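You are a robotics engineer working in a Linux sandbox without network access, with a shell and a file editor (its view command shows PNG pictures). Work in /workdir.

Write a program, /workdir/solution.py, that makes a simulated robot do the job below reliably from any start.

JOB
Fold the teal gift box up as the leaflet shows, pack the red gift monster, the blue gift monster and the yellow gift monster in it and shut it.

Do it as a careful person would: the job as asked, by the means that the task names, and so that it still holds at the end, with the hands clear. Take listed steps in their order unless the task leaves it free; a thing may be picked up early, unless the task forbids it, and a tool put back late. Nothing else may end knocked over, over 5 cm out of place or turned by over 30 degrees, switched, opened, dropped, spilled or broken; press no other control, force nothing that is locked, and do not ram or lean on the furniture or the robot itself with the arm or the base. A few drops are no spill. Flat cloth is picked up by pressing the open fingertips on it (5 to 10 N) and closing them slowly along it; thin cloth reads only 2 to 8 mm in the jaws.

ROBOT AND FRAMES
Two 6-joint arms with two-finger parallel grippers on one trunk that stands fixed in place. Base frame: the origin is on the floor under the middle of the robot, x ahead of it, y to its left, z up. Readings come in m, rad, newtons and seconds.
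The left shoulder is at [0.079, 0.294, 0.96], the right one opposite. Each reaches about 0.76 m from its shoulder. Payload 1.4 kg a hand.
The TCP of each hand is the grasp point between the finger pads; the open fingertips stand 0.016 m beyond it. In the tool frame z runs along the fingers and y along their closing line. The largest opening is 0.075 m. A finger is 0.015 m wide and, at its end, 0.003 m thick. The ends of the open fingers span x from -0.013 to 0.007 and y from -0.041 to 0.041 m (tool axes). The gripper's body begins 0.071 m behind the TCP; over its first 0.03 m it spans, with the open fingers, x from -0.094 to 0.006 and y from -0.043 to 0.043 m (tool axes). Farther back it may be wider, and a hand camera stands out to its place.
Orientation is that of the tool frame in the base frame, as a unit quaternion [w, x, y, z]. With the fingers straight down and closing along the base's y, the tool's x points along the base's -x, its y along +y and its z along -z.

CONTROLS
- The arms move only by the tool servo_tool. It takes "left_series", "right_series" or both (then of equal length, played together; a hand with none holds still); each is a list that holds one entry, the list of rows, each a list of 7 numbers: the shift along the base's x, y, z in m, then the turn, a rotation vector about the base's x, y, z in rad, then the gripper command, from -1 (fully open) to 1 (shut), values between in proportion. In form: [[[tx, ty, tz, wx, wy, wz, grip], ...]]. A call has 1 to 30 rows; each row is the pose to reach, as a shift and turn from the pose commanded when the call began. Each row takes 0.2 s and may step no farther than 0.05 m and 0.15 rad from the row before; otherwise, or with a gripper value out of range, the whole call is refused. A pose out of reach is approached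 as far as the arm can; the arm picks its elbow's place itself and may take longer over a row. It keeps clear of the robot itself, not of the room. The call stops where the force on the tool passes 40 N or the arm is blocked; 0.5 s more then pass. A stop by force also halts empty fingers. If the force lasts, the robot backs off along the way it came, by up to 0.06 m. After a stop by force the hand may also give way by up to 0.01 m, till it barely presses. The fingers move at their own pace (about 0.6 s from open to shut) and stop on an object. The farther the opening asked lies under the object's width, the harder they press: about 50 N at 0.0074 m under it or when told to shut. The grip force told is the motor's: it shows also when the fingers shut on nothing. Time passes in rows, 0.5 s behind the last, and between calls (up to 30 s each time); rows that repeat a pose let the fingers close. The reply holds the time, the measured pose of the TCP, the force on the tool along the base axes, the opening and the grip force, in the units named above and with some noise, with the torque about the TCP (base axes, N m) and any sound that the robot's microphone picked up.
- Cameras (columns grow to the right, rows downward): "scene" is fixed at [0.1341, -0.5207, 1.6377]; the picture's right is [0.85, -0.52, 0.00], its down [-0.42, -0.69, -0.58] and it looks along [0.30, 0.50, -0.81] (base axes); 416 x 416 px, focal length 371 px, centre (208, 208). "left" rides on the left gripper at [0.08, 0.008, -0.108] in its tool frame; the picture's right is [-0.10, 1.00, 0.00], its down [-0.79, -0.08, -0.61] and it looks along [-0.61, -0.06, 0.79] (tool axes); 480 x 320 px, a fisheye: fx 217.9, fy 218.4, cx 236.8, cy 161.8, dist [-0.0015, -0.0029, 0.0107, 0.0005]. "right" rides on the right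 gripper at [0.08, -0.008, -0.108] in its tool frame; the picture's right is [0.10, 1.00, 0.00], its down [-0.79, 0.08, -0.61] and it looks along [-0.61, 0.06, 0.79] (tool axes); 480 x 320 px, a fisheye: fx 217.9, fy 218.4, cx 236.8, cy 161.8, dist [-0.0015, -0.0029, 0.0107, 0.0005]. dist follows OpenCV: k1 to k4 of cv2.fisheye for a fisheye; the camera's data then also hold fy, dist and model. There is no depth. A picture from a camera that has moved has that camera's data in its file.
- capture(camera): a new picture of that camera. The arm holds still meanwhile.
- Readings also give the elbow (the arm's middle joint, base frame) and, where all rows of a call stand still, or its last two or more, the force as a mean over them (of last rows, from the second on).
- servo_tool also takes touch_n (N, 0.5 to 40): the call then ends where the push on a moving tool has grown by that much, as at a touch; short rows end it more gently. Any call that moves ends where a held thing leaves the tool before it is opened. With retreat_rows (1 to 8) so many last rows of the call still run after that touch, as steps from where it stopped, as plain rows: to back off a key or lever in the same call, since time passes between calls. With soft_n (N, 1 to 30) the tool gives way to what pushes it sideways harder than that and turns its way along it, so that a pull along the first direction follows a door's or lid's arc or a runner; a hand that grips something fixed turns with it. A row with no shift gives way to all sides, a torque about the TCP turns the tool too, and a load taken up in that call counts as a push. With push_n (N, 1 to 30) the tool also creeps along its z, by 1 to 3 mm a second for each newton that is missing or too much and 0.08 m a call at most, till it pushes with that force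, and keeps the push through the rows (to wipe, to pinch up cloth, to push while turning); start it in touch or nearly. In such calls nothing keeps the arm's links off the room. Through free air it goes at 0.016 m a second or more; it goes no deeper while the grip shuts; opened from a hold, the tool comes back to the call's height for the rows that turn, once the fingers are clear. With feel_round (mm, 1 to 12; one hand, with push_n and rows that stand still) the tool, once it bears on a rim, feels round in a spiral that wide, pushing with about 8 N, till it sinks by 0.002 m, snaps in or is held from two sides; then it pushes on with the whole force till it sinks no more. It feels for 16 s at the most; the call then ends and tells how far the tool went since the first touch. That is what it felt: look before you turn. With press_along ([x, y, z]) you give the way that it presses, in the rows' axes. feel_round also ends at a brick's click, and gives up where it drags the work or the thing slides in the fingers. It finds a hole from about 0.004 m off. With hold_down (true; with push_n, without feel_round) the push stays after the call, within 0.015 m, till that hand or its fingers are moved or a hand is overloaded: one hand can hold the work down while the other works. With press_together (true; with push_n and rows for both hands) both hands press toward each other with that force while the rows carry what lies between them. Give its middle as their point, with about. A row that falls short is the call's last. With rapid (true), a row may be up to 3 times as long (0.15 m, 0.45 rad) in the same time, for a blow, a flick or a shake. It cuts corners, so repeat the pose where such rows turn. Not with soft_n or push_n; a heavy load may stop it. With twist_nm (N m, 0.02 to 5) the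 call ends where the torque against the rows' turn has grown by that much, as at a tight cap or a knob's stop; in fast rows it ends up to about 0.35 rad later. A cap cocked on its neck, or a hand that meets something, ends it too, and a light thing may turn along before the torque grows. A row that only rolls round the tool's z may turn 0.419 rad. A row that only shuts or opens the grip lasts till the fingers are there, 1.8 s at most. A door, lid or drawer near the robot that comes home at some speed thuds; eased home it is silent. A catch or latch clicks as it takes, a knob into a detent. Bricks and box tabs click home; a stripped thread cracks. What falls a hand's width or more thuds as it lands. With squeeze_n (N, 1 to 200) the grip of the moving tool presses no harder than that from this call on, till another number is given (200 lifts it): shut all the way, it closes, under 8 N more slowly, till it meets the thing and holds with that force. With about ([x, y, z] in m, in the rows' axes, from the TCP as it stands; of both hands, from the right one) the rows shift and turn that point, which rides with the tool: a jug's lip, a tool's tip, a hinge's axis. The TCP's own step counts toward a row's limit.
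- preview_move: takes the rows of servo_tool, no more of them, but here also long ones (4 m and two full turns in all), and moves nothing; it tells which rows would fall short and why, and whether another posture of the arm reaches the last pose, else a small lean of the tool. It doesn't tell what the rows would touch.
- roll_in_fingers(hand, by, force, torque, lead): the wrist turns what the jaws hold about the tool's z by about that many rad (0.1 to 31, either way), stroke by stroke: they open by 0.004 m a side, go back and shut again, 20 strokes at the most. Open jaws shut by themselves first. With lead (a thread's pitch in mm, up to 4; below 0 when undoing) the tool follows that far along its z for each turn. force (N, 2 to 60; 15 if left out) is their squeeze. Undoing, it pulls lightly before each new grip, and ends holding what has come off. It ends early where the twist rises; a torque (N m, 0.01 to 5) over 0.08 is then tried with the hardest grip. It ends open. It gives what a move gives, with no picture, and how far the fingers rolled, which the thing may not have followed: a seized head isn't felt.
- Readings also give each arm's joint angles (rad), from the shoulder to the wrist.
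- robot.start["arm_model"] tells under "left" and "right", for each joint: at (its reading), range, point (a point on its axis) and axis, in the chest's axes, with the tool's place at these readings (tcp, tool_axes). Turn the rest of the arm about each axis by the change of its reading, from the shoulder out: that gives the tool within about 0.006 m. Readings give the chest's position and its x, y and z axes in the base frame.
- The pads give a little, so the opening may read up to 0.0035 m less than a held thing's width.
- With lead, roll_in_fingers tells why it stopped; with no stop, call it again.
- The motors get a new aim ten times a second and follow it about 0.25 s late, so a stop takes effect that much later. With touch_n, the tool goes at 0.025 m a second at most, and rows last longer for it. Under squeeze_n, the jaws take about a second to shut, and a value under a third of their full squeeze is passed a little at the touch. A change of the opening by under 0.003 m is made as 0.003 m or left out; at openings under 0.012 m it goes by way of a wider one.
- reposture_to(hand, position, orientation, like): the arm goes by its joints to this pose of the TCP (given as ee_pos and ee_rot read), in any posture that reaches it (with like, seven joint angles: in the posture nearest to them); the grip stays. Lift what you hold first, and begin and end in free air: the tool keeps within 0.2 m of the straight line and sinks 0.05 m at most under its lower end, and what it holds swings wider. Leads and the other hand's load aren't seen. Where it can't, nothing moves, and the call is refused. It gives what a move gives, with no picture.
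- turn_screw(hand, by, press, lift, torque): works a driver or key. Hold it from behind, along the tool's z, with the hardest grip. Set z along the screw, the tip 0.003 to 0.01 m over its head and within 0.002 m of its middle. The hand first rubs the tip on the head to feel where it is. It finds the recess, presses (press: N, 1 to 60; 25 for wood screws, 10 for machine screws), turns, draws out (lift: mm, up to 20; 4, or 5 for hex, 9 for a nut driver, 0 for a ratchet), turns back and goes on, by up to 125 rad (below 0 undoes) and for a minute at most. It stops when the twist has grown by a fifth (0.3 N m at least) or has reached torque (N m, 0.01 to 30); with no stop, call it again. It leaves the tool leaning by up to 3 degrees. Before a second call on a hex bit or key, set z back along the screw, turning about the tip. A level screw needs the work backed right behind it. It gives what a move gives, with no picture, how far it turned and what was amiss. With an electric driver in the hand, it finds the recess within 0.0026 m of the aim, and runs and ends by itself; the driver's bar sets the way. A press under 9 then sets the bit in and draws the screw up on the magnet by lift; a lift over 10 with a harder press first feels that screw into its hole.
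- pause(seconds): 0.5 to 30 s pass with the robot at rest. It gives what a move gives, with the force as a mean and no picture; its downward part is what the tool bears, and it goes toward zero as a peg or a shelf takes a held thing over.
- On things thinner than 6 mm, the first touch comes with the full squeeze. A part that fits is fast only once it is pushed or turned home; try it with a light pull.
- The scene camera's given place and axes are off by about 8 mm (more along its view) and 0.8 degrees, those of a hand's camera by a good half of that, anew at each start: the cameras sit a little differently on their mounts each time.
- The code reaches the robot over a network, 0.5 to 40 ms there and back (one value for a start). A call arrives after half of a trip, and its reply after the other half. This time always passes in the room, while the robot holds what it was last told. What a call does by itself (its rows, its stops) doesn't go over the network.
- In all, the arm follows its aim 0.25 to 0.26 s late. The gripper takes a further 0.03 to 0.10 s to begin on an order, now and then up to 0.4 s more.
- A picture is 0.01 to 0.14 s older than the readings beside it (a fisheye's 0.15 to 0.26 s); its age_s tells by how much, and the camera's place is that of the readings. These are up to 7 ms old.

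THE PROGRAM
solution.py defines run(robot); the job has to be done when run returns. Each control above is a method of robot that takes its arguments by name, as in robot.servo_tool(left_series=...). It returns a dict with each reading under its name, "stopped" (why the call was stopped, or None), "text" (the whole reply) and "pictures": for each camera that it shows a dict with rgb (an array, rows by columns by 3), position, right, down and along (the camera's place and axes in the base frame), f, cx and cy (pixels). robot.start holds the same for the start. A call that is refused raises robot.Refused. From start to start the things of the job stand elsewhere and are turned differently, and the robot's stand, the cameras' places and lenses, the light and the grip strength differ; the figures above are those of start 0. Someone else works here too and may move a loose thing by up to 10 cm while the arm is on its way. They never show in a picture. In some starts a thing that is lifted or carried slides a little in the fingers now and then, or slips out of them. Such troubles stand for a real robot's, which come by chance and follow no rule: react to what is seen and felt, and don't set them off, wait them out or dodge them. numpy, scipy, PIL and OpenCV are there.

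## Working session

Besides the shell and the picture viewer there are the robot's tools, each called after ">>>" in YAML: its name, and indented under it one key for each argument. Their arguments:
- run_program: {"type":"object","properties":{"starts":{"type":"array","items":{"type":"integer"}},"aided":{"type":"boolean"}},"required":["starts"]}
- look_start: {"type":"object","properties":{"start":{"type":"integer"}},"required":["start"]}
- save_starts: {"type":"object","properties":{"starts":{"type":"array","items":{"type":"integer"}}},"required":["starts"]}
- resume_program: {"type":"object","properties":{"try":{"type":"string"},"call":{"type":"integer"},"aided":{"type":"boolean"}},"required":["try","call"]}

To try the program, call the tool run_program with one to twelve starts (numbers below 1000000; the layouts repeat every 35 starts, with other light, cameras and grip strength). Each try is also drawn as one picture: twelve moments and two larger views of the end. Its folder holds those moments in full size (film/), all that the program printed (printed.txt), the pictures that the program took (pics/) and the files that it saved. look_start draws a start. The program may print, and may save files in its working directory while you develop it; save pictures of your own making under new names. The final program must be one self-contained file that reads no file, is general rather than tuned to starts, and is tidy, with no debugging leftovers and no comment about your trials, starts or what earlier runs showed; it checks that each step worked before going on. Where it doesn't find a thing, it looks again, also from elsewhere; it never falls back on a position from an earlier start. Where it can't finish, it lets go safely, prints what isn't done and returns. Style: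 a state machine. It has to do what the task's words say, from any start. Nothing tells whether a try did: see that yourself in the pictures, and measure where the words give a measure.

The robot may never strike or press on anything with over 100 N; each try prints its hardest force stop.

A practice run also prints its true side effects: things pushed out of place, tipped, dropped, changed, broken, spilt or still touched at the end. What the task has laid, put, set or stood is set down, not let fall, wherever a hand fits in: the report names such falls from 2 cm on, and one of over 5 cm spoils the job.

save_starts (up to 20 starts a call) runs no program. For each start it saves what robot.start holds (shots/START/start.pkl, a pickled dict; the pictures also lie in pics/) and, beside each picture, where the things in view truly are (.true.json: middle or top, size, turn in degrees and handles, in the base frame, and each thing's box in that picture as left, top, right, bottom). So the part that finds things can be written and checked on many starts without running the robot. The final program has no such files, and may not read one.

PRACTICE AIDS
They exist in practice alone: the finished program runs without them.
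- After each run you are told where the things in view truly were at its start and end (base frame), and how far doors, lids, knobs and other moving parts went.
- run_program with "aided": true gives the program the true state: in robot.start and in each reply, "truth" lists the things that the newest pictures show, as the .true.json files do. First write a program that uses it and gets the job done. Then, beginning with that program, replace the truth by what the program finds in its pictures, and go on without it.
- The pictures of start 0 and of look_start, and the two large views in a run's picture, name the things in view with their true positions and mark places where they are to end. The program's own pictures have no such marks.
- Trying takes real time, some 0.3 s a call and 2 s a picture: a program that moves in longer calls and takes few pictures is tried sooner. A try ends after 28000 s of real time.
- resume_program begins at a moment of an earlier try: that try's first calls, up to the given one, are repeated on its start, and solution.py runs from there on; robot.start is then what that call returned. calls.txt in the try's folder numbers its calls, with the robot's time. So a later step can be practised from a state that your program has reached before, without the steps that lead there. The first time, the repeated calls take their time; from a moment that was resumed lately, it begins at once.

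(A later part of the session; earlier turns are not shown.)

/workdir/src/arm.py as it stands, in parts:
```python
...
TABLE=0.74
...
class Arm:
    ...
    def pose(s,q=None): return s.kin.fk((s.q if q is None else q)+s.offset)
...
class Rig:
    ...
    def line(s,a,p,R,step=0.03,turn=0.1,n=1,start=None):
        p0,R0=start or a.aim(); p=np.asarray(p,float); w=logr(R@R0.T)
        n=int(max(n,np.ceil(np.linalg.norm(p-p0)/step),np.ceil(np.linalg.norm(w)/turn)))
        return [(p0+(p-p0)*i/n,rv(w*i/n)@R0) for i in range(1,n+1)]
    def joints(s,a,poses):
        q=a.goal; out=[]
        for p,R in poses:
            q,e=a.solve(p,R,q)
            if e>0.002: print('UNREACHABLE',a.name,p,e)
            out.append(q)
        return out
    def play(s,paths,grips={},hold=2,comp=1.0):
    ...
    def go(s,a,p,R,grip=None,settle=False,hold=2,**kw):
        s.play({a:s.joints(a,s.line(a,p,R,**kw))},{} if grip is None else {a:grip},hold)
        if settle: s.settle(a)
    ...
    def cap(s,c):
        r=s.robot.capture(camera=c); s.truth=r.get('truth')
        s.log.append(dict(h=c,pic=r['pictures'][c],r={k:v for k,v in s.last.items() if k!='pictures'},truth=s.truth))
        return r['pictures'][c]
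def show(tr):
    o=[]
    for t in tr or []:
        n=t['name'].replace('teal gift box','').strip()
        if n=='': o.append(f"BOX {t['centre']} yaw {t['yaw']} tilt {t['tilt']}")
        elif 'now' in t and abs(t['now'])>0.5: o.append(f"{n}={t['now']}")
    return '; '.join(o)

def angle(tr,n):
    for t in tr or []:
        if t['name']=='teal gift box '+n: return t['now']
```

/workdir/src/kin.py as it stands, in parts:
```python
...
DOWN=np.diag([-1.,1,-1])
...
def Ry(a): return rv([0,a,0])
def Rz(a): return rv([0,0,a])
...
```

View /workdir/start0/pics/000_scene.png

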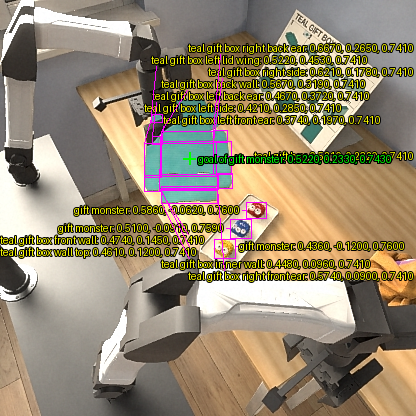

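```bash
cd /workdir; cat runs/009_start13/printed.txt; ls runs/009_start13 runs/009_start13/film runs/009_start13/pics; cat dev.py; cat shots/13/pics/*scene*.true.json | head -80
```

```text
variant 0 /workdir/runs/009_start13 Sat Dec 26 09:18:28 2026
press right tip [42.5 -6.  -0.2] eq [-13.   7.  13.   8. -32.  -7.] F [-1.6 -4.3 20.3] | BOX [0.441, 0.059, 0.741] yaw -70.0 tilt 0
down left tip [-150.2   -4.2   -0.4] eq [ 1. -4. -0. 22. -0. -2.] F [1.3 1.7 7.6] | BOX [0.441, 0.059, 0.741] yaw -70.0 tilt 0
in left tip [-149.3   -4.7   -0.2] eq [-16.  -7.   3.  42.   9.  -5.] F [-4.   3.3  4.8] | BOX [0.441, 0.059, 0.741] yaw -70.0 tilt 0
push left tip [-138.4   -2.2    0.7] eq [  0.  -2. -10.  26.  -1.  11.] F [-7.1  9.5  5.3] | BOX [0.441, 0.059, 0.741] yaw -70.0 tilt 0
up -138 3 left tip [-138.3   -2.2    2.4] eq [ 0.  7. -7. 14. -1. 11.] F [-3.2  6.8 -1.8] | BOX [0.441, 0.059, 0.741] yaw -70.0 tilt 0
up -138 8 left tip [-138.6   -2.2    4. ] eq [ 0. 15. -4.  2.  0. 11.] F [-1.9  7.  -2.6] | BOX [0.441, 0.059, 0.741] yaw -70.0 tilt 0; left side=1.9
up -137 15 left tip [-104.3    8.    26.1] eq [ 26.  -7. -23. -61. -69.  33.] F [ 0.2  0.2 -1.8] | BOX [0.441, 0.059, 0.741] yaw -70.0 tilt 0
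up -135 22 left tip [-101.2   12.    30.6] eq [ 22.   0. -22. -85. -72.  30.] F [-0.7  0.8 -2.7] | BOX [0.441, 0.059, 0.741] yaw -70.0 tilt 0
BOX [0.441, 0.059, 0.741] yaw -70.0 tilt 0
Sat Dec 26 09:18:55 2026
runs/009_start13:
calls.txt
film
film.png
log.pkl
pics
printed.txt
solution.py

runs/009_start13/film:
00_0s.png
01_0s.png
02_5s.png
03_5s.png
04_5s.png
05_5s.png
06_11s.png
07_11s.png
08_11s.png
09_11s.png
10_14s.png
11_14s.png

runs/009_start13/pics:
000_left.json
000_left.png
000_right.json
000_right.png
000_scene.json
000_scene.png
013_left.json
013_left.png
import numpy as np, json, pickle, cv2
from scipy.spatial.transform import Rotation as Rot
np.set_printoptions(precision=4,suppress=True,linewidth=200)
def load_start(s): return pickle.load(open(f'/workdir/shots/{s}/start.pkl','rb'))
def truth(s):
    T={}
    for c in ['scene','left','right']:
        for t in json.load(open(f'/workdir/shots/{s}/pics/000_{c}.true.json'))['things']:
            T[t['name']+(str(t['centre']) if t['name']=='gift monster' else '')]=t
    return T
def loadpic(p):
    d=json.load(open(p.replace('.png','.json')))
    d={k:(np.array(v) if isinstance(v,list) else v) for k,v in d.items()}
    d['rgb']=cv2.imread(p)[...,::-1].copy()
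    return d
def project(c,P):
    P=np.asarray(P,float)
    R=np.array([c['right'],c['down'],c['along']])
    q=(P-c['position'])@R.T
    if 'dist' not in c:
        return np.stack([c['cx']+c['f']*q[...,0]/q[...,2],c['cy']+c['f']*q[...,1]/q[...,2]],-1)
    r=np.hypot(q[...,0],q[...,1])+1e-12
    th=np.arctan2(r,q[...,2]); k=c['dist']
    td=th*(1+k[0]*th**2+k[1]*th**4+k[2]*th**6+k[3]*th**8)
    return np.stack([c['cx']+c['f']*td*q[...,0]/r,c['cy']+c['fy']*td*q[...,1]/r],-1)
def rays(c,uv):
    uv=np.asarray(uv,float)
    R=np.array([c['right'],c['down'],c['along']])
    x=(uv[...,0]-c['cx'])/c['f']; y=(uv[...,1]-c['cy'])/c.get('fy',c['f'])
    if 'dist' not in c:
        d=np.stack([x,y,np.ones_like(x)],-1)
    else:
        td=np.hypot(x,y)+1e-12; th=td.copy(); k=c['dist']
        for _ in range(8):
            th=td/(1+k[0]*th**2+k[1]*th**4+k[2]*th**6+k[3]*th**8)
        d=np.stack([np.sin(th)*x/td,np.sin(th)*y/td,np.cos(th)],-1)
    d=d@R
    return d/np.linalg.norm(d,axis=-1,keepdims=True)
def onplane(c,uv,z):
    d=rays(c,uv); t=(z-c['position'][2])/d[...,2]
    return c['position']+d*t[...,None]
def ortho(c,x0,x1,y0,y1,z,res):
    xs=np.arange(x1,x0,-res); ys=np.arange(y1,y0,-res)
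    P=np.stack([*np.meshgrid(xs,ys,indexing='ij'),np.full((len(xs),len(ys)),z)],-1)
    uv=project(c,P).astype(np.float32)
    return cv2.remap(c['rgb'],uv[...,0],uv[...,1],cv2.INTER_CUBIC)
def save(p,im): cv2.imwrite(p,np.ascontiguousarray(im[...,::-1]) if im.ndim==3 else im)
{"time_s": 0.0, "things": [{"name": "teal gift box", "centre": [0.441, 0.059, 0.741], "size": [0.178, 0.148, 0.003], "yaw": -70.0, "tilt": 0, "foot_top_z": [0.74, 0.743], "box": [179, 243, 273, 338]}, {"name": "gift monster", "centre": [0.573, -0.158, 0.76], "size": [0.045, 0.048, 0.033], "yaw": -166.0, "tilt": 2, "foot_top_z": [0.743, 0.778], "box": [236, 184, 260, 205]}, {"name": "teal gift box inside", "top": [0.442, 0.059, 0.743], "size": [0.151, 0.111], "yaw": -70.0}, {"name": "gift monster", "centre": [0.593, -0.237, 0.759], "size": [0.045, 0.048, 0.03], "yaw": -166.0, "tilt": 3, "foot_top_z": [0.743, 0.775], "box": [251, 164, 274, 183]}, {"name": "gift monster", "centre": [0.613, -0.314, 0.76], "size": [0.046, 0.048, 0.033], "yaw": -166.0, "tilt": 3, "foot_top_z": [0.742, 0.778], "box": [264, 145, 285, 164]}, {"name": "teal gift box inner wall", "centre": [0.296, 0.005, 0.741], "handles": [[0.281, 0.0, 0.741]], "moves": "turns", "axis": [-0.35, 0.94, 0.0], "pivot": [0.319, 0.014, 0.741], "now": -0.0, "shut_open": [90.0, 0.0], "box": [275, 280, 321, 356]}, {"name": "teal gift box wall top", "centre": [0.322, 0.015, 0.741], "moves": "turns", "axis": [-0.35, 0.94, 0.0], "pivot": [0.325, 0.016, 0.741], "now": -0.0, "shut_open": [90.0, 0.0], "box": [272, 292, 293, 347]}, {"name": "teal gift box left front ear", "centre": [0.308, 0.131, 0.741], "handles": [[0.29, 0.114, 0.741]], "moves": "turns", "axis": [-0.35, 0.94, 0.0], "pivot": [0.335, 0.142, 0.741], "now": -0.0, "shut_open": [90.0, 0.0], "box":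 [237, 338, 274, 368]}, {"name": "teal gift box front wall", "centre": [0.348, 0.025, 0.741], "moves": "turns", "axis": [-0.35, 0.94, 0.0], "pivot": [0.371, 0.033, 0.741], "now": -0.0, "shut_open": [90.0, 0.0], "box": [247, 272, 290, 348]}, {"name": "teal gift box right front ear", "centre": [0.386, -0.082, 0.741], "handles": [[0.363, -0.086, 0.741]], "moves": "turns", "axis": [-0.35, 0.94, 0.0], "pivot": [0.414, -0.073, 0.741], "now": -0.0, "shut_open": [90.0, 0.0], "box": [278, 249, 287, 257]}, {"name": "teal gift box left side", "centre": [0.401, 0.165, 0.741], "moves": "turns", "axis": [0.94, 0.35, 0.0], "pivot": [0.41, 0.142, 0.741], "now": 0.0, "shut_open": [90.0, 0.0], "box": [169, 310, 246, 360]}, {"name": "teal gift box right side", "centre": [0.48, -0.048, 0.741], "moves": "turns", "axis": [-0.94, -0.35, 0.0], "pivot": [0.472, -0.025, 0.741], "now": 0.0, "shut_open": [90.0, 0.0], "box": [214, 228, 281, 259]}, {"name": "gift tray", "centre": [0.593, -0.236, 0.745], "size": [0.11, 0.25, 0.01], "yaw": -166.0, "tilt": 0, "foot_top_z": [0.74, 0.75], "box": [221, 142, 288, 217]}, {"name": "teal gift box left back ear", "centre": [0.494, 0.199, 0.741], "handles": [[0.517, 0.197, 0.741]], "moves": "turns", "axis": [0.35, -0.94, 0.0], "pivot": [0.468, 0.19, 0.741], "now": 0.0, "shut_open": [90.0, 0.0], "box": [147, 301, 179, 330]}, {"name": "teal gift box back wall", "centre": [0.533, 0.093, 0.741], "moves": "turns", "axis": [0.35, -0.94, 0.0], "pivot": [0.51, 0.084, 0.741], "now": -0.0, "shut_open": [90.0, 0.0], "box": [157, 236, 213, 310]}, {"name": "teal gift box right back ear", "centre": [0.572, -0.014, 0.741], "handles": [[0.59, -0.002, 0.741]], "moves": "turns", "axis": [0.35, -0.94, 0.0], "pivot": [0.547, -0.024, 0.741], "now": 0.0, "shut_open": [90.0, 0.0], "box":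 [193, 224, 222, 243]}]}
```

View /workdir/runs/009_start13/film.png

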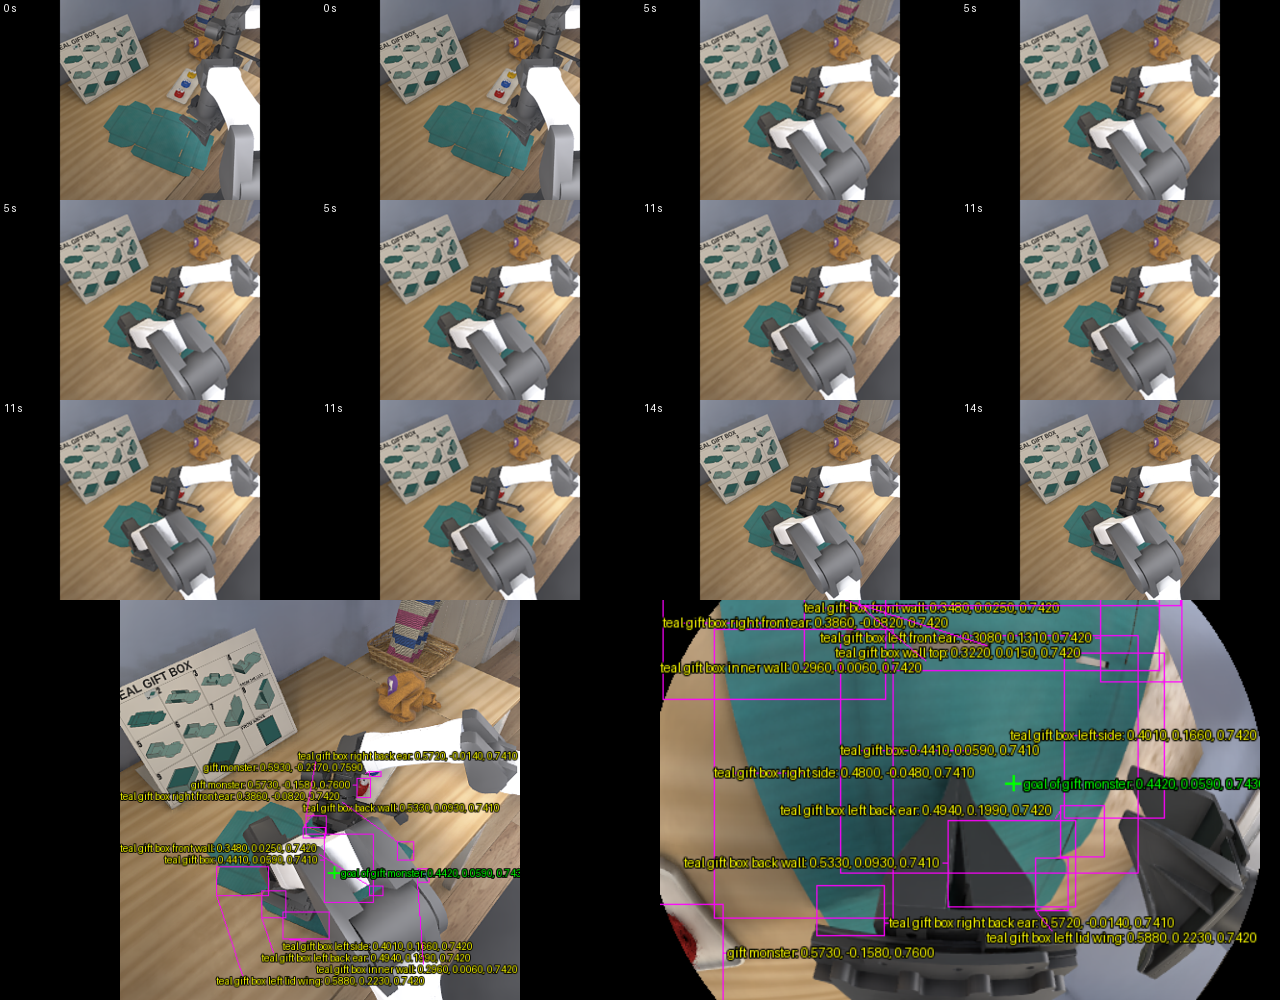

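View /workdir/runs/009_start13/pics/013_left.png

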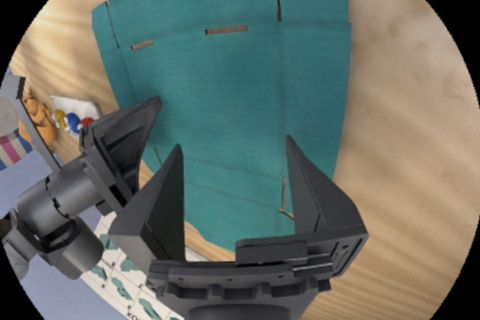

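```bash
cd /workdir; cat > src/exp4.py <<'EOF'
import os,time
def run(robot):
    g=Rig(robot); L,R=g.L,g.R
    L.offset=np.array([-11.4,10.9,-1.6,4.2,2.1,-11.])*1e-3
    R.offset=np.array([-21.9,13.9,-5.9,12.2,-31.7,14.2])*1e-3
    o=np.array([0.441,0.059,TABLE-0.004]); B=Rz(np.radians(-70))
    W=lambda x,y,z: o+B@np.array([x,y,z])/1000
    D=B@Rz(np.pi/2)@DOWN   # tool x towards the box's front, tool y towards its left
    def tip(a,pt,Rr,local): return pt-Rr@np.array(local)
    def at(a,local):
        p,Rr=a.pose(); return B.T@(p+Rr@np.array(local)-o)*1e3
    def rep(tag,a,local=(0,0,0.016)):
        print(tag,a.name,'tip',at(a,local).round(1),'F',(B.T@a.force).round(1),'|',angle(g.last.get('truth'),'left side'),show(g.last.get('truth')))
    side=lambda: angle(g.last['truth'],'left side') or 0
    Rh=B@Ry(0.45)@B.T@D
    low=(-0.003,0.0375,0.016)
    Rs=D
    g.play({L:g.joints(L,g.line(L,tip(L,W(-150,0,50),Rs,low),Rs)),R:g.joints(R,g.line(R,tip(R,W(40,0,40),Rh,(0,0,0.016)),Rh))},{R:1},hold=0)
    g.go(R,tip(R,W(40,0,3),Rh,(0,0,0.016)),Rh,1,step=0.01,hold=0)
    R.push=np.array([0,0,-18]); g.play({R:[]}); rep(f'press',R)
    for tilt,F in [(0.06,8),(0.2,8),(0.06,14),(0.35,14)]:
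        print('=====',tilt,F)
        Rs=B@Ry(-tilt)@B.T@D
        g.go(L,tip(L,W(-148,0,25),Rs,low),Rs,step=0.02,hold=0)
        g.go(L,tip(L,W(-146,0,-2),Rs,low),Rs,step=0.012,hold=0); rep(f'down',L,low)
        g.go(L,tip(L,W(-138,0,-2),Rs,low),Rs,n=2,hold=0); rep(f'in',L,low)
        L.push=B@[F,0,0]; g.play({L:[]},hold=0); rep('push',L,low)
        for z in np.arange(1,20,1.5):
            g.go(L,tip(L,W(-138,0,z),Rs,low),Rs,hold=0); rep(f'up {z}',L,low)
            if side()>12 or at(L,low)[0]>-128: break
        L.push=np.zeros(3)
        if side()>5: break
    g.cap('left'); print(show(g.truth))
    if side()>5:
      g.go(L,tip(L,W(-150,0,10),Rs,low),Rs,step=0.015); rep(f'back',L,low)
      Rs=B@Ry(-0.6)@B.T@D
      g.go(L,tip(L,W(-148,0,-1),Rs,low),Rs,step=0.015); rep(f'back',L,low)
      for x,z in ((-125,3),(-118,15),(-112,22),(-100,28),(-88,30),(-72,28),(-60,20)):
        g.go(L,tip(L,W(x,0,z),Rs,low),Rs,step=0.008); rep(f'fold {x} {z}',L,low)
        g.go(L,tip(L,W(-130,0,3),Rs,low),Rs,step=0.015); rep(f'back',L,low)
      r=robot.pause(seconds=10); print(show(r.get('truth')))
      g.cap('right')
    print(time.ctime())
    pickle.dump(g.log,open('log.pkl','wb'))
EOF
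cat src/kin.py src/arm.py src/exp4.py > solution.py
```

```text
(no output)
```

>>> run_program:
  starts: [13]
  aided: true

```text
start 13: the program ran to its end; ended at 59 s after 39 calls; force stops 0; side effects: gift pack is still touched; picture: runs/010_start13/film.png
truly, at the start (base frame, m): teal gift box middle [0.441, 0.059, 0.741], turned -70.0 degrees; gift monster middle [0.573, -0.158, 0.76], turned -166.0 degrees; teal gift box inside top [0.442, 0.059, 0.743], turned -70.0 degrees; gift monster middle [0.593, -0.237, 0.759], turned -166.0 degrees; gift monster middle [0.613, -0.314, 0.76], turned -166.0 degrees; teal gift box inner wall middle [0.296, 0.005, 0.741], turned to -0.0 degrees (shut 90.0, open 0.0); teal gift box wall top middle [0.322, 0.015, 0.741], turned to -0.0 degrees (shut 90.0, open 0.0); teal gift box left front ear middle [0.308, 0.131, 0.741], turned to -0.0 degrees (shut 90.0, open 0.0); teal gift box front wall middle [0.348, 0.025, 0.741], turned to -0.0 degrees (shut 90.0, open 0.0); teal gift box right front ear middle [0.386, -0.082, 0.741], turned to -0.0 degrees (shut 90.0, open 0.0); teal gift box left side middle [0.401, 0.165, 0.741], turned to 0.0 degrees (shut 90.0, open 0.0); teal gift box right side middle [0.48, -0.048, 0.741], turned to 0.0 degrees (shut 90.0, open 0.0); gift tray middle [0.593, -0.236, 0.745], turned -166.0 degrees; teal gift box left back ear middle [0.494, 0.199, 0.741], turned to 0.0 degrees (shut 90.0, open 0.0); teal gift box back wall middle [0.533, 0.093, 0.741], turned to -0.0 degrees (shut 90.0, open 0.0); teal gift box right back ear middle [0.572, -0.014, 0.741], turned to 0.0 degrees (shut 90.0, open 0.0)
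truly, at the end (base frame, m): teal gift box middle [0.441, 0.059, 0.741], turned -70.0 degrees; gift monster middle [0.573, -0.158, 0.76], turned -166.0 degrees; teal gift box inside top [0.442, 0.059, 0.743], turned -70.0 degrees; gift monster middle [0.593, -0.237, 0.759], turned -166.0 degrees; gift monster middle [0.613, -0.314, 0.76], turned -166.0 degrees; teal gift box left side middle [0.401, 0.165, 0.741], turned to 0.0 degrees (shut 90.0, open 0.0); teal gift box right side middle [0.48, -0.048, 0.742], turned to 0.1 degrees (shut 90.0, open 0.0); teal gift box left front ear middle [0.308, 0.131, 0.742], turned to 0.0 degrees (shut 90.0, open 0.0); teal gift box front wall middle [0.348, 0.025, 0.742], turned to 0.0 degrees (shut 90.0, open 0.0); teal gift box left back ear middle [0.494, 0.199, 0.742], turned to 0.2 degrees (shut 90.0, open 0.0); teal gift box back wall middle [0.533, 0.093, 0.741], turned to 0.1 degrees (shut 90.0, open 0.0); teal gift box right front ear middle [0.386, -0.082, 0.742], turned to 0.0 degrees (shut 90.0, open 0.0); teal gift box right back ear middle [0.572, -0.014, 0.742], turned to 0.1 degrees (shut 90.0, open 0.0); teal gift box wall top middle [0.322, 0.015, 0.742], turned to -0.0 degrees (shut 90.0, open 0.0); teal gift box inner wall middle [0.296, 0.006, 0.742], turned to -0.0 degrees (shut 90.0, open 0.0); teal gift box lid middle [0.621, 0.125, 0.742], turned to -0.1 degrees (shut 90.0, open 0.0)
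truly, parts that move: teal gift box inner wall turns from 90 (shut) to 0 (open) degrees: -0 at the start, -0 to -0 on the way, -0 at the end; teal gift box wall top turns from 90 (shut) to 0 (open) degrees: -0 at the start, -0 to -0 on the way, -0 at the end; teal gift box left front ear turns from 90 (shut) to 0 (open) degrees: -0 at the start, -0 to -0 on the way, 0 at the end; teal gift box front wall turns from 90 (shut) to 0 (open) degrees: -0 at the start, -0 to -0 on the way, 0 at the end; teal gift box right front ear turns from 90 (shut) to 0 (open) degrees: -0 at the start, -0 to -0 on the way, 0 at the end; teal gift box left side turns from 90 (shut) to 0 (open) degrees: 0 at the start, 0 to 10.9 on the way, 0 at the end; teal gift box right side turns from 90 (shut) to 0 (open) degrees: 0 at the start, 0 to 0.1 on the way, 0.1 at the end; teal gift box left back ear turns from 90 (shut) to 0 (open) degrees: 0 at the start, 0 to 0.2 on the way, 0.2 at the end
aw -70.0 tilt 0; left side=5.2
up 13.0 left tip [-135.5   -4.5    7.8] F [-6.4 -1.1 -3.5] | 6.8 BOX [0.441, 0.059, 0.741] yaw -70.0 tilt 0; left side=6.8
up 14.5 left tip [-135.4   -4.4    8.1] F [-7.1 -1.1 -2.8] | 7.4 BOX [0.441, 0.059, 0.741] yaw -70.0 tilt 0; left side=7.4
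up 16.0 left tip [-135.3   -4.3    9.6] F [-6.1 -1.4 -3.6] | 8.6 BOX [0.441, 0.059, 0.741] yaw -70.0 tilt 0; left side=8.6
up 17.5 left tip [-134.8   -4.3   11.4] F [-6.6 -0.2 -4. ] | 10.6 BOX [0.441, 0.059, 0.741] yaw -70.0 tilt 0; left side=10.6
up 19.0 left tip [-135.2   -4.7   11.5] F [-6.7 -0.1 -3.9] | 10.9 BOX [0.441, 0.059, 0.741] yaw -70.0 tilt 0; left side=10.9
BOX [0.441, 0.059, 0.741] yaw -70.0 tilt 0; left side=10.9
back left tip [-148.4   -5.1    9.6] F [ 3.2  2.3 -1.2] | 0.0 BOX [0.441, 0.059, 0.741] yaw -70.0 tilt 0
back left tip [-151.3    2.8    3. ] F [-0.4  0.6 -0.1] | 0.0 BOX [0.441, 0.059, 0.741] yaw -70.0 tilt 0
fold -125 3 left tip [-138.8    3.4    1.3] F [-6.8 -2.2  5.7] | 0.0 BOX [0.441, 0.059, 0.741] yaw -70.0 tilt 0
back left tip [-139.5    2.4    2.2] F [-2.2  2.6  2.5] | 0.0 BOX [0.441, 0.059, 0.741] yaw -70.0 tilt 0
fold -118 15 left tip [-138.    -6.2    4.4] F [-3.7 -0.5 -2.3] | 0.0 BOX [0.441, 0.059, 0.741] yaw -70.0 tilt 0
back left tip [-139.5   -4.2    1.4] F [-2.9 -0.4  6.4] | 0.0 BOX [0.441, 0.059, 0.741] yaw -70.0 tilt 0
fold -112 22 left tip [-119.4    1.1   19.3] F [ 0.   0.  -1.9] | 0.0 BOX [0.441, 0.059, 0.741] yaw -70.0 tilt 0
back left tip [-130.4   -2.9    4.5] F [-0.5 -0.7  3.7] | -0.0 BOX [0.441, 0.059, 0.741] yaw -70.0 tilt 0
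fold -100 28 left tip [-101.8    0.7   26.6] F [-0.1 -0.6 -1.2] | 0.0 BOX [0.441, 0.059, 0.741] yaw -70.0 tilt 0
back left tip [-128.2   -5.3    4.1] F [ 0.3 -0.1  2.2] | -0.0 BOX [0.441, 0.059, 0.741] yaw -70.0 tilt 0
fold -88 30 left tip [-90.7   0.1  27.4] F [-0.8 -1.2 -1.8] | 0.0 BOX [0.441, 0.059, 0.741] yaw -70.0 tilt 0
back left tip [-127.7   -3.6    4.3] F [0.3 0.5 1.9] | 0.0 BOX [0.441, 0.059, 0.741] yaw -70.0 tilt 0
fold -72 28 left tip [-73.    2.4  28. ] F [-1.  -2.6  1.1] | 0.0 BOX [0.441, 0.059, 0.741] yaw -70.0 tilt 0
back left tip [-127.5   -1.8    4.3] F [ 1.3 -0.4  2.3] | -0.0 BOX [0.441, 0.059, 0.741] yaw -70.0 tilt 0
fold -60 20 left tip [-63.1  -0.2  17.2] F [-2.4 -1.9  0.3] | 0.0 BOX [0.441, 0.059, 0.741] yaw -70.0 tilt 0
back left tip [-123.7   -0.2    5.5] F [ 2.7  2.  -0.4] | 0.0 BOX [0.441, 0.059, 0.741] yaw -70.0 tilt 0
BOX [0.441, 0.059, 0.741] yaw -70.0 tilt 0
Sat Dec 26 09:24:39 2026
```

```bash
cd /workdir; cut -c1-75 runs/010_start13/printed.txt | head -30
```

```text
press right tip [42.9 -6.5 -1.4] F [ 2.5  1.7 23. ] | 0.0 BOX [0.441, 0.059
===== 0.06 8
down left tip [-148.1   -4.3   -0.9] F [0.4 1.9 7. ] | 0.0 BOX [0.441, 0.05
in left tip [-145.7   -4.5   -0.2] F [-5.2 -2.6  3.5] | 0.0 BOX [0.441, 0.0
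push left tip [-136.    -5.2    0.4] F [-8.6 -2.   1. ] | 0.0 BOX [0.441, 0
up 1.0 left tip [-135.6   -4.7    1.4] F [-7.3  0.  -2.2] | 0.0 BOX [0.441,
up 2.5 left tip [-135.4   -4.4    2.1] F [-6.6  0.8 -1.6] | 0.1 BOX [0.441,
up 4.0 left tip [-135.7   -4.8    2.2] F [-5.9  1.  -1.4] | 0.2 BOX [0.441,
up 5.5 left tip [-135.7   -4.8    2.2] F [-6.9 -0.  -2.1] | 0.4 BOX [0.441,
up 7.0 left tip [-135.7   -4.8    3.3] F [-6.   0.5 -3.3] | 2.2 BOX [0.441,
up 8.5 left tip [-135.8   -4.9    4.1] F [-6.7  0.4 -2.3] | 2.8 BOX [0.441,
up 10.0 left tip [-135.5   -4.6    4.7] F [-6.5  0.7 -2.7] | 3.2 BOX [0.441
up 11.5 left tip [-135.9   -5.1    6. ] F [-6.9 -0.3 -3.3] | 5.2 BOX [0.441
up 13.0 left tip [-135.5   -4.5    7.8] F [-6.4 -1.1 -3.5] | 6.8 BOX [0.441
up 14.5 left tip [-135.4   -4.4    8.1] F [-7.1 -1.1 -2.8] | 7.4 BOX [0.441
up 16.0 left tip [-135.3   -4.3    9.6] F [-6.1 -1.4 -3.6] | 8.6 BOX [0.441
up 17.5 left tip [-134.8   -4.3   11.4] F [-6.6 -0.2 -4. ] | 10.6 BOX [0.44
up 19.0 left tip [-135.2   -4.7   11.5] F [-6.7 -0.1 -3.9] | 10.9 BOX [0.44
BOX [0.441, 0.059, 0.741] yaw -70.0 tilt 0; left side=10.9
back left tip [-148.4   -5.1    9.6] F [ 3.2  2.3 -1.2] | 0.0 BOX [0.441, 0
back left tip [-151.3    2.8    3. ] F [-0.4  0.6 -0.1] | 0.0 BOX [0.441, 0
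fold -125 3 left tip [-138.8    3.4    1.3] F [-6.8 -2.2  5.7] | 0.0 BOX [0
back left tip [-139.5    2.4    2.2] F [-2.2  2.6  2.5] | 0.0 BOX [0.441, 0
fold -118 15 left tip [-138.    -6.2    4.4] F [-3.7 -0.5 -2.3] | 0.0 BOX [
back left tip [-139.5   -4.2    1.4] F [-2.9 -0.4  6.4] | 0.0 BOX [0.441, 0
fold -112 22 left tip [-119.4    1.1   19.3] F [ 0.   0.  -1.9] | 0.0 BOX [
back left tip [-130.4   -2.9    4.5] F [-0.5 -0.7  3.7] | -0.0 BOX [0.441, 
fold -100 28 left tip [-101.8    0.7   26.6] F [-0.1 -0.6 -1.2] | 0.0 BOX [
back left tip [-128.2   -5.3    4.1] F [ 0.3 -0.1  2.2] | -0.0 BOX [0.441, 
fold -88 30 left tip [-90.7   0.1  27.4] F [-0.8 -1.2 -1.8] | 0.0 BOX [0.44
```

```bash
cd /workdir; cat > src/exp5.py <<'EOF'
import os,time
def run(robot):
    st=int(os.getcwd().split('start')[-1])
    g=Rig(robot); L,R=g.L,g.R
    if st==13:
        L.offset=np.array([-11.4,10.9,-1.6,4.2,2.1,-11.])*1e-3
        R.offset=np.array([-21.9,13.9,-5.9,12.2,-31.7,14.2])*1e-3
    bx=[t for t in robot.start['truth'] if t['name']=='teal gift box'][0]
    o=np.array([*bx['centre'][:2],TABLE-0.004]); B=Rz(np.radians(bx['yaw']))
    W=lambda x,y,z: o+B@np.array([x,y,z])/1000
    D=B@Rz(np.pi/2)@DOWN   # tool x towards the box's front, tool y towards its left
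    def tip(a,pt,Rr,local): return pt-Rr@np.array(local)
    def at(a,local):
        p,Rr=a.pose(); return B.T@(p+Rr@np.array(local)-o)*1e3
    def rep(tag,a,local=(0,0,0.016)):
        print(tag,a.name,'tip',at(a,local).round(1),'F',(B.T@a.force).round(1),'|',angle(g.last.get('truth'),'left side'))
    side=lambda: angle(g.last['truth'],'left side') or 0
    Rh=B@Ry(0.45)@B.T@D
    low=(-0.003,0.0375,0.016)
    Rs=D
    g.play({L:g.joints(L,g.line(L,tip(L,W(-155,0,50),Rs,low),Rs)),R:g.joints(R,g.line(R,tip(R,W(60,0,40),Rh,(0,0,0.016)),Rh))},{R:1},hold=0)
    g.go(R,tip(R,W(60,0,3),Rh,(0,0,0.016)),Rh,1,step=0.01,hold=0)
    R.push=np.array([0,0,-18]); g.play({R:[]}); rep(f'press',R)
    for tilt,F,follow in ([(0.06,8,0),(0.06,8,0.5)] if st==13 else [(0.03,8,0.4),(0.03,12,0.4)]):
        print('=====',tilt,F,follow)
        Rs=B@Ry(-tilt)@B.T@D
        g.go(L,tip(L,W(-155,0,25),Rs,low),Rs,step=0.02,hold=0)
        L.push=B@[0,0,-2]
        g.go(L,tip(L,W(-152,0,-2),Rs,low),Rs,step=0.012,hold=0); rep(f'down',L,low)
        g.go(L,tip(L,W(-138,0,-2),Rs,low),Rs,n=2,hold=0); rep(f'in',L,low)
        L.push=B@[F,0,-2]; g.play({L:[]},hold=0); rep('push',L,low)
        c=at(L,low)+[49,0,0]
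        for th in np.radians([0,3,6,10,15,20,25,30,36,42,48,54,60,66,72]):
            Rs=B@Ry(-tilt+follow*th)@B.T@D
            rad=np.array([-np.cos(th),0,np.sin(th)]); tan=np.array([np.sin(th),0,np.cos(th)])
            L.push=B@(-F*rad+1.5*tan)
            g.go(L,tip(L,W(*(c+49*rad)),Rs,low),Rs,hold=0,n=2); d=at(L,low)-c
            rep(f'arc {np.degrees(th):.0f} r {np.hypot(d[0],d[2]):.1f} th {np.degrees(np.arctan2(d[2],-d[0])):.1f}',L,low)
            if np.hypot(d[0],d[2])<40: break
        g.cap('right')
        L.push=np.zeros(3); g.play({L:[]},hold=0)
        g.go(L,tip(L,W(-130,0,70),Rs,low),Rs,step=0.015); rep(f'off',L,low)
        if side()>12: break
    if side()>12:
      Rs=B@Ry(-0.5)@B.T@D
      g.go(L,tip(L,W(-160,0,60),Rs,low),Rs,step=0.02,hold=0)
      g.go(L,tip(L,W(-155,0,4),Rs,low),Rs,step=0.015); rep(f'back',L,low)
      for x,z in ((-115,12),(-100,25),(-88,30),(-72,32),(-60,26),(-50,18)):
        g.go(L,tip(L,W(x,0,z),Rs,low),Rs,step=0.008); rep(f'fold {x} {z}',L,low)
        g.go(L,tip(L,W(-135,0,15),Rs,low),Rs,step=0.02); rep(f'back',L,low)
      r=robot.pause(seconds=10); print(show(r.get('truth')))
      g.cap('right')
    print(time.ctime())
    pickle.dump(g.log,open('log.pkl','wb'))
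EOF
cat src/kin.py src/arm.py src/exp5.py > solution.py
```

```text
(no output)
```

>>> run_program:
  starts: [13,48]
  aided: true

```text
start 13: the program ran to its end; ended at 33 s after 32 calls; force stops 0; side effects: gift pack is still touched; picture: runs/011_start13/film.png
truly, at the start (base frame, m): teal gift box middle [0.441, 0.059, 0.741], turned -70.0 degrees; gift monster middle [0.573, -0.158, 0.76], turned -166.0 degrees; teal gift box inside top [0.442, 0.059, 0.743], turned -70.0 degrees; gift monster middle [0.593, -0.237, 0.759], turned -166.0 degrees; gift monster middle [0.613, -0.314, 0.76], turned -166.0 degrees; teal gift box inner wall middle [0.296, 0.005, 0.741], turned to -0.0 degrees (shut 90.0, open 0.0); teal gift box wall top middle [0.322, 0.015, 0.741], turned to -0.0 degrees (shut 90.0, open 0.0); teal gift box left front ear middle [0.308, 0.131, 0.741], turned to -0.0 degrees (shut 90.0, open 0.0); teal gift box front wall middle [0.348, 0.025, 0.741], turned to -0.0 degrees (shut 90.0, open 0.0); teal gift box right front ear middle [0.386, -0.082, 0.741], turned to -0.0 degrees (shut 90.0, open 0.0); teal gift box left side middle [0.401, 0.165, 0.741], turned to 0.0 degrees (shut 90.0, open 0.0); teal gift box right side middle [0.48, -0.048, 0.741], turned to 0.0 degrees (shut 90.0, open 0.0); gift tray middle [0.593, -0.236, 0.745], turned -166.0 degrees; teal gift box left back ear middle [0.494, 0.199, 0.741], turned to 0.0 degrees (shut 90.0, open 0.0); teal gift box back wall middle [0.533, 0.093, 0.741], turned to -0.0 degrees (shut 90.0, open 0.0); teal gift box right back ear middle [0.572, -0.014, 0.741], turned to 0.0 degrees (shut 90.0, open 0.0)
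truly, at the end (base frame, m): teal gift box middle [0.441, 0.059, 0.741], turned -70.0 degrees; gift monster middle [0.573, -0.158, 0.76], turned -166.0 degrees; teal gift box inside top [0.442, 0.059, 0.743], turned -70.0 degrees; gift monster middle [0.593, -0.237, 0.759], turned -166.0 degrees; gift monster middle [0.613, -0.314, 0.76], turned -166.0 degrees; teal gift box right side middle [0.48, -0.048, 0.741], turned to 0.1 degrees (shut 90.0, open 0.0); teal gift box left side middle [0.401, 0.165, 0.742], turned to -0.0 degrees (shut 90.0, open 0.0); teal gift box right front ear middle [0.386, -0.083, 0.742], turned to 0.0 degrees (shut 90.0, open 0.0); teal gift box right back ear middle [0.572, -0.014, 0.742], turned to 0.1 degrees (shut 90.0, open 0.0); teal gift box front wall middle [0.348, 0.024, 0.742], turned to 0.0 degrees (shut 90.0, open 0.0); teal gift box left front ear middle [0.307, 0.13, 0.742], turned to -0.0 degrees (shut 90.0, open 0.0); teal gift box back wall middle [0.533, 0.093, 0.741], turned to 0.1 degrees (shut 90.0, open 0.0); teal gift box left back ear middle [0.493, 0.199, 0.742], turned to 0.1 degrees (shut 90.0, open 0.0); teal gift box wall top middle [0.322, 0.015, 0.742], turned to -0.0 degrees (shut 90.0, open 0.0); teal gift box inner wall middle [0.296, 0.005, 0.742], turned to -0.0 degrees (shut 90.0, open 0.0); teal gift box right lid wing middle [0.66, 0.03, 0.741], turned to 0.0 degrees (shut 90.0, open 0.0)
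truly, parts that move: teal gift box inner wall turns from 90 (shut) to 0 (open) degrees: -0 at the start, -0 to -0 on the way, -0 at the end; teal gift box wall top turns from 90 (shut) to 0 (open) degrees: -0 at the start, -0 to -0 on the way, -0 at the end; teal gift box left front ear turns from 90 (shut) to 0 (open) degrees: -0 at the start, -0 to -0 on the way, -0 at the end; teal gift box front wall turns from 90 (shut) to 0 (open) degrees: -0 at the start, -0 to -0 on the way, 0 at the end; teal gift box right front ear turns from 90 (shut) to 0 (open) degrees: -0 at the start, -0 to -0 on the way, 0 at the end; teal gift box left side turns from 90 (shut) to 0 (open) degrees: 0 at the start, 0 to 10.4 on the way, -0 at the end; teal gift box right side turns from 90 (shut) to 0 (open) degrees: 0 at the start, 0 to 0.1 on the way, 0.1 at the end; teal gift box left back ear turns from 90 (shut) to 0 (open) degrees: 0 at the start, 0 to 0.1 on the way, 0.1 at the end
press right tip [62.6 -6.5 -0.9] F [ 2.5  1.6 22.5] | 0.0
===== 0.06 8 0
down left tip [-156.    -7.2   -1.1] F [-0.8 -0.1  8.5] | 0.0
in left tip [-151.   -7.   -0.] F [-5.3 -2.5  6.5] | 0.0
push left tip [-136.2   -5.6    0.2] F [-8.7 -2.2  5.4] | -0.0
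arc 0 r 48.6 th 1.6 left tip [-135.8   -5.9    1.6] F [-6.   4.1 -1.8] | 0.1
arc 3 r 48.6 th 1.6 left tip [-135.8   -5.9    1.6] F [-6.5  2.  -1.6] | 0.1
arc 6 r 48.4 th 2.0 left tip [-135.6   -5.7    2. ] F [-6.3  1.6 -1.7] | 0.3
arc 10 r 48.1 th 5.1 left tip [-135.2   -5.7    4.5] F [-7.1  0.4 -2.7] | 3.2
arc 15 r 48.3 th 6.3 left tip [-135.3   -5.8    5.6] F [-8.8  0.7 -2.2] | 4.1
arc 20 r 48.6 th 7.7 left tip [-135.4   -5.4    6.7] F [-7.9  1.4 -4.1] | 5.7
arc 25 r 48.4 th 10.4 left tip [-134.8   -5.7    9. ] F [-8.2  0.4 -3.3] | 7.8
arc 30 r 48.8 th 12.6 left tip [-134.9   -6.    10.9] F [-7.7 -0.1 -4.5] | 10.4
arc 36 r 28.4 th 73.7 left tip [-95.2   0.1  27.5] F [ 1.8  0.1 -2. ] | -0.0
off left tip [-125.6   -3.7   70.1] F [ 0.4 -0.7 -1.1] | -0.0
===== 0.06 8 0.5
down left tip [-153.7   -9.9   -0.8] F [0.3 0.8 9.3] | 0.0
in left tip [-150.3  -10.2   -0.4] F [-4.3 -2.9  6.1] | 0.0
push left tip [-136.8   -9.1   -0.5] F [-8.5 -3.3  4.9] | -0.0
arc 0 r 47.7 th 2.1 left tip [-135.4   -8.9    1.2] F [-6.7  4.2 -0.3] | -0.0
arc 3 r 48.3 th 3.5 left tip [-136.    -8.8    2.4] F [-9.3 -2.7  0.7] | 2.2
arc 6 r 48.2 th 3.2 left tip [-135.9   -9.4    2.2] F [-10.2  -1.9   0.4] | 2.5
arc 10 r 47.9 th 6.9 left tip [-135.3   -9.1    5.3] F [-10.8  -2.    1.2] | 5.9
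arc 15 r 48.5 th 10.0 left tip [-135.6   -9.7    7.9] F [-10.5  -2.7   0.8] | 9.5
arc 20 r 22.4 th 32.6 left tip [-106.7   -2.8   11.6] F [-1.8 -1.6  1.2] | -0.0
off left tip [-129.6   -2.6   69.4] F [ 0.6 -0.2 -1.5] | -0.0
Sat Dec 26 09:28:27 2026

start 48: the program ran to its end; ended at 32 s after 30 calls; force stops 0; side effects: gift pack is still touched; picture: runs/011_start48/film.png
truly, at the start (base frame, m): teal gift box middle [0.441, 0.059, 0.741], turned -70.0 degrees; gift monster middle [0.573, -0.158, 0.76], turned -166.0 degrees; teal gift box inside top [0.442, 0.059, 0.743], turned -70.0 degrees; gift monster middle [0.593, -0.237, 0.759], turned -166.0 degrees; gift monster middle [0.613, -0.314, 0.76], turned -166.0 degrees; teal gift box inner wall middle [0.296, 0.005, 0.741], turned to -0.0 degrees (shut 90.0, open 0.0); teal gift box wall top middle [0.322, 0.015, 0.741], turned to -0.0 degrees (shut 90.0, open 0.0); teal gift box front wall middle [0.348, 0.025, 0.741], turned to -0.0 degrees (shut 90.0, open 0.0); teal gift box left front ear middle [0.308, 0.131, 0.741], turned to -0.0 degrees (shut 90.0, open 0.0); teal gift box right front ear middle [0.386, -0.082, 0.741], turned to -0.0 degrees (shut 90.0, open 0.0); teal gift box left side middle [0.401, 0.165, 0.741], turned to 0.0 degrees (shut 90.0, open 0.0); teal gift box right side middle [0.48, -0.048, 0.741], turned to 0.0 degrees (shut 90.0, open 0.0); teal gift box back wall middle [0.533, 0.093, 0.741], turned to -0.0 degrees (shut 90.0, open 0.0); gift tray middle [0.593, -0.236, 0.745], turned -166.0 degrees; teal gift box left back ear middle [0.494, 0.199, 0.741], turned to 0.0 degrees (shut 90.0, open 0.0); teal gift box right back ear middle [0.572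, -0.014, 0.741], turned to 0.0 degrees (shut 90.0, open 0.0)
truly, at the end (base frame, m): teal gift box middle [0.441, 0.059, 0.741], turned -70.0 degrees; gift monster middle [0.573, -0.158, 0.76], turned -166.0 degrees; teal gift box inside top [0.443, 0.059, 0.743], turned -70.0 degrees; teal gift box right side middle [0.48, -0.048, 0.741], turned to 0.1 degrees (shut 90.0, open 0.0); teal gift box left side middle [0.402, 0.165, 0.742], turned to 0.0 degrees (shut 90.0, open 0.0); teal gift box right front ear middle [0.386, -0.082, 0.742], turned to 0.0 degrees (shut 90.0, open 0.0); teal gift box right back ear middle [0.572, -0.014, 0.742], turned to 0.1 degrees (shut 90.0, open 0.0); teal gift box left front ear middle [0.308, 0.131, 0.742], turned to -0.0 degrees (shut 90.0, open 0.0); teal gift box front wall middle [0.348, 0.025, 0.742], turned to 0.0 degrees (shut 90.0, open 0.0); teal gift box left back ear middle [0.494, 0.199, 0.742], turned to 0.1 degrees (shut 90.0, open 0.0); teal gift box back wall middle [0.534, 0.093, 0.741], turned to 0.1 degrees (shut 90.0, open 0.0); teal gift box wall top middle [0.322, 0.015, 0.742], turned to -0.0 degrees (shut 90.0, open 0.0); teal gift box inner wall middle [0.296, 0.006, 0.742], turned to -0.0 degrees (shut 90.0, open 0.0); teal gift box right lid wing middle [0.66, 0.029, 0.742], turned to 0.0 degrees (shut 90.0, open 0.0); teal gift box lid middle [0.621, 0.125, 0.742], turned to -0.1 degrees (shut 90.0, open 0.0); teal gift box left lid wing middle [0.589, 0.223, 0.742], turned to -0.0 degrees (shut 90.0, open 0.0)
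truly, parts that move: teal gift box inner wall turns from 90 (shut) to 0 (open) degrees: -0 at the start, -0 to -0 on the way, -0 at the end; teal gift box wall top turns from 90 (shut) to 0 (open) degrees: -0 at the start, -0 to -0 on the way, -0 at the end; teal gift box front wall turns from 90 (shut) to 0 (open) degrees: -0 at the start, -0 to -0 on the way, 0 at the end; teal gift box left front ear turns from 90 (shut) to 0 (open) degrees: -0 at the start, -0 to -0 on the way, -0 at the end; teal gift box right front ear turns from 90 (shut) to 0 (open) degrees: -0 at the start, -0 to -0 on the way, 0 at the end; teal gift box left side turns from 90 (shut) to 0 (open) degrees: 0 at the start, 0 to 14.1 on the way, 0 at the end; teal gift box right side turns from 90 (shut) to 0 (open) degrees: 0 at the start, 0 to 0.1 on the way, 0.1 at the end; teal gift box back wall turns from 90 (shut) to 0 (open) degrees: -0 at the start, -0 to 0.1 on the way, 0.1 at the end
press right tip [62.1 -5.7  0.5] F [ 4.2 -4.  24. ] | 0.0
===== 0.03 8 0.4
down left tip [-156.7   -7.4    4.4] F [-3.4 -0.5  9.6] | 0.1
in left tip [-155.3   -7.7    6.1] F [-6.8 -1.7  9.1] | 0.1
push left tip [-131.7   -4.8    2.4] F [-9.  -2.8  4.9] | 0.0
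arc 0 r 47.7 th 2.5 left tip [-130.4   -4.1    4.5] F [-8.3  0.3 -0.4] | 0.2
arc 3 r 48.3 th 4.5 left tip [-130.9   -4.4    6.2] F [-9.5 -2.8  0.4] | 3.5
arc 6 r 48.0 th 5.9 left tip [-130.5   -5.     7.4] F [-10.2  -2.7   1.2] | 4.6
arc 10 r 48.1 th 8.2 left tip [-130.3   -5.3    9.2] F [-11.2  -2.2   1. ] | 7.3
arc 15 r 48.2 th 11.1 left tip [-130.1   -5.2   11.7] F [-9.8 -2.7  1.5] | 10.6
arc 20 r 22.2 th 38.5 left tip [-100.1    2.6   16.2] F [-1.8 -0.9  0.9] | -0.0
off left tip [-129.    -2.5   69.5] F [-0.2 -0.8 -1.5] | -0.0
===== 0.03 12 0.4
down left tip [-155.2   -6.4    3.9] F [-1.7 -0.8  9.2] | 0.1
in left tip [-154.2   -6.8    5.8] F [-7.3 -2.5  7.7] | 0.1
push left tip [-130.2   -4.5    2.7] F [-13.6  -1.9   6.3] | 0.2
arc 0 r 47.1 th 4.2 left tip [-128.2   -3.4    6.1] F [-13.3  -0.6  -2.2] | 1.8
arc 3 r 48.1 th 4.5 left tip [-129.2   -4.4    6.5] F [-14.7  -2.5   0.6] | 3.7
arc 6 r 47.8 th 6.2 left tip [-128.8   -4.4    7.8] F [-14.   -3.4   1. ] | 5.4
arc 10 r 48.1 th 8.3 left tip [-128.8   -4.5    9.7] F [-14.6  -3.4   1.7] | 7.8
arc 15 r 48.2 th 11.3 left tip [-128.5   -4.6   12.2] F [-14.9  -3.    2.4] | 10.8
arc 20 r 47.9 th 14.2 left tip [-127.7   -4.7   14.4] F [-14.7  -4.1   3.5] | 14.1
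arc 25 r 23.7 th 145.6 left tip [-61.7   8.   16.1] F [-1.7 -1.9  1. ] | 0.0
off left tip [-129.2   -3.1   69.3] F [-0.1 -0.7 -2. ] | 0.0
Sat Dec 26 09:28:26 2026
```

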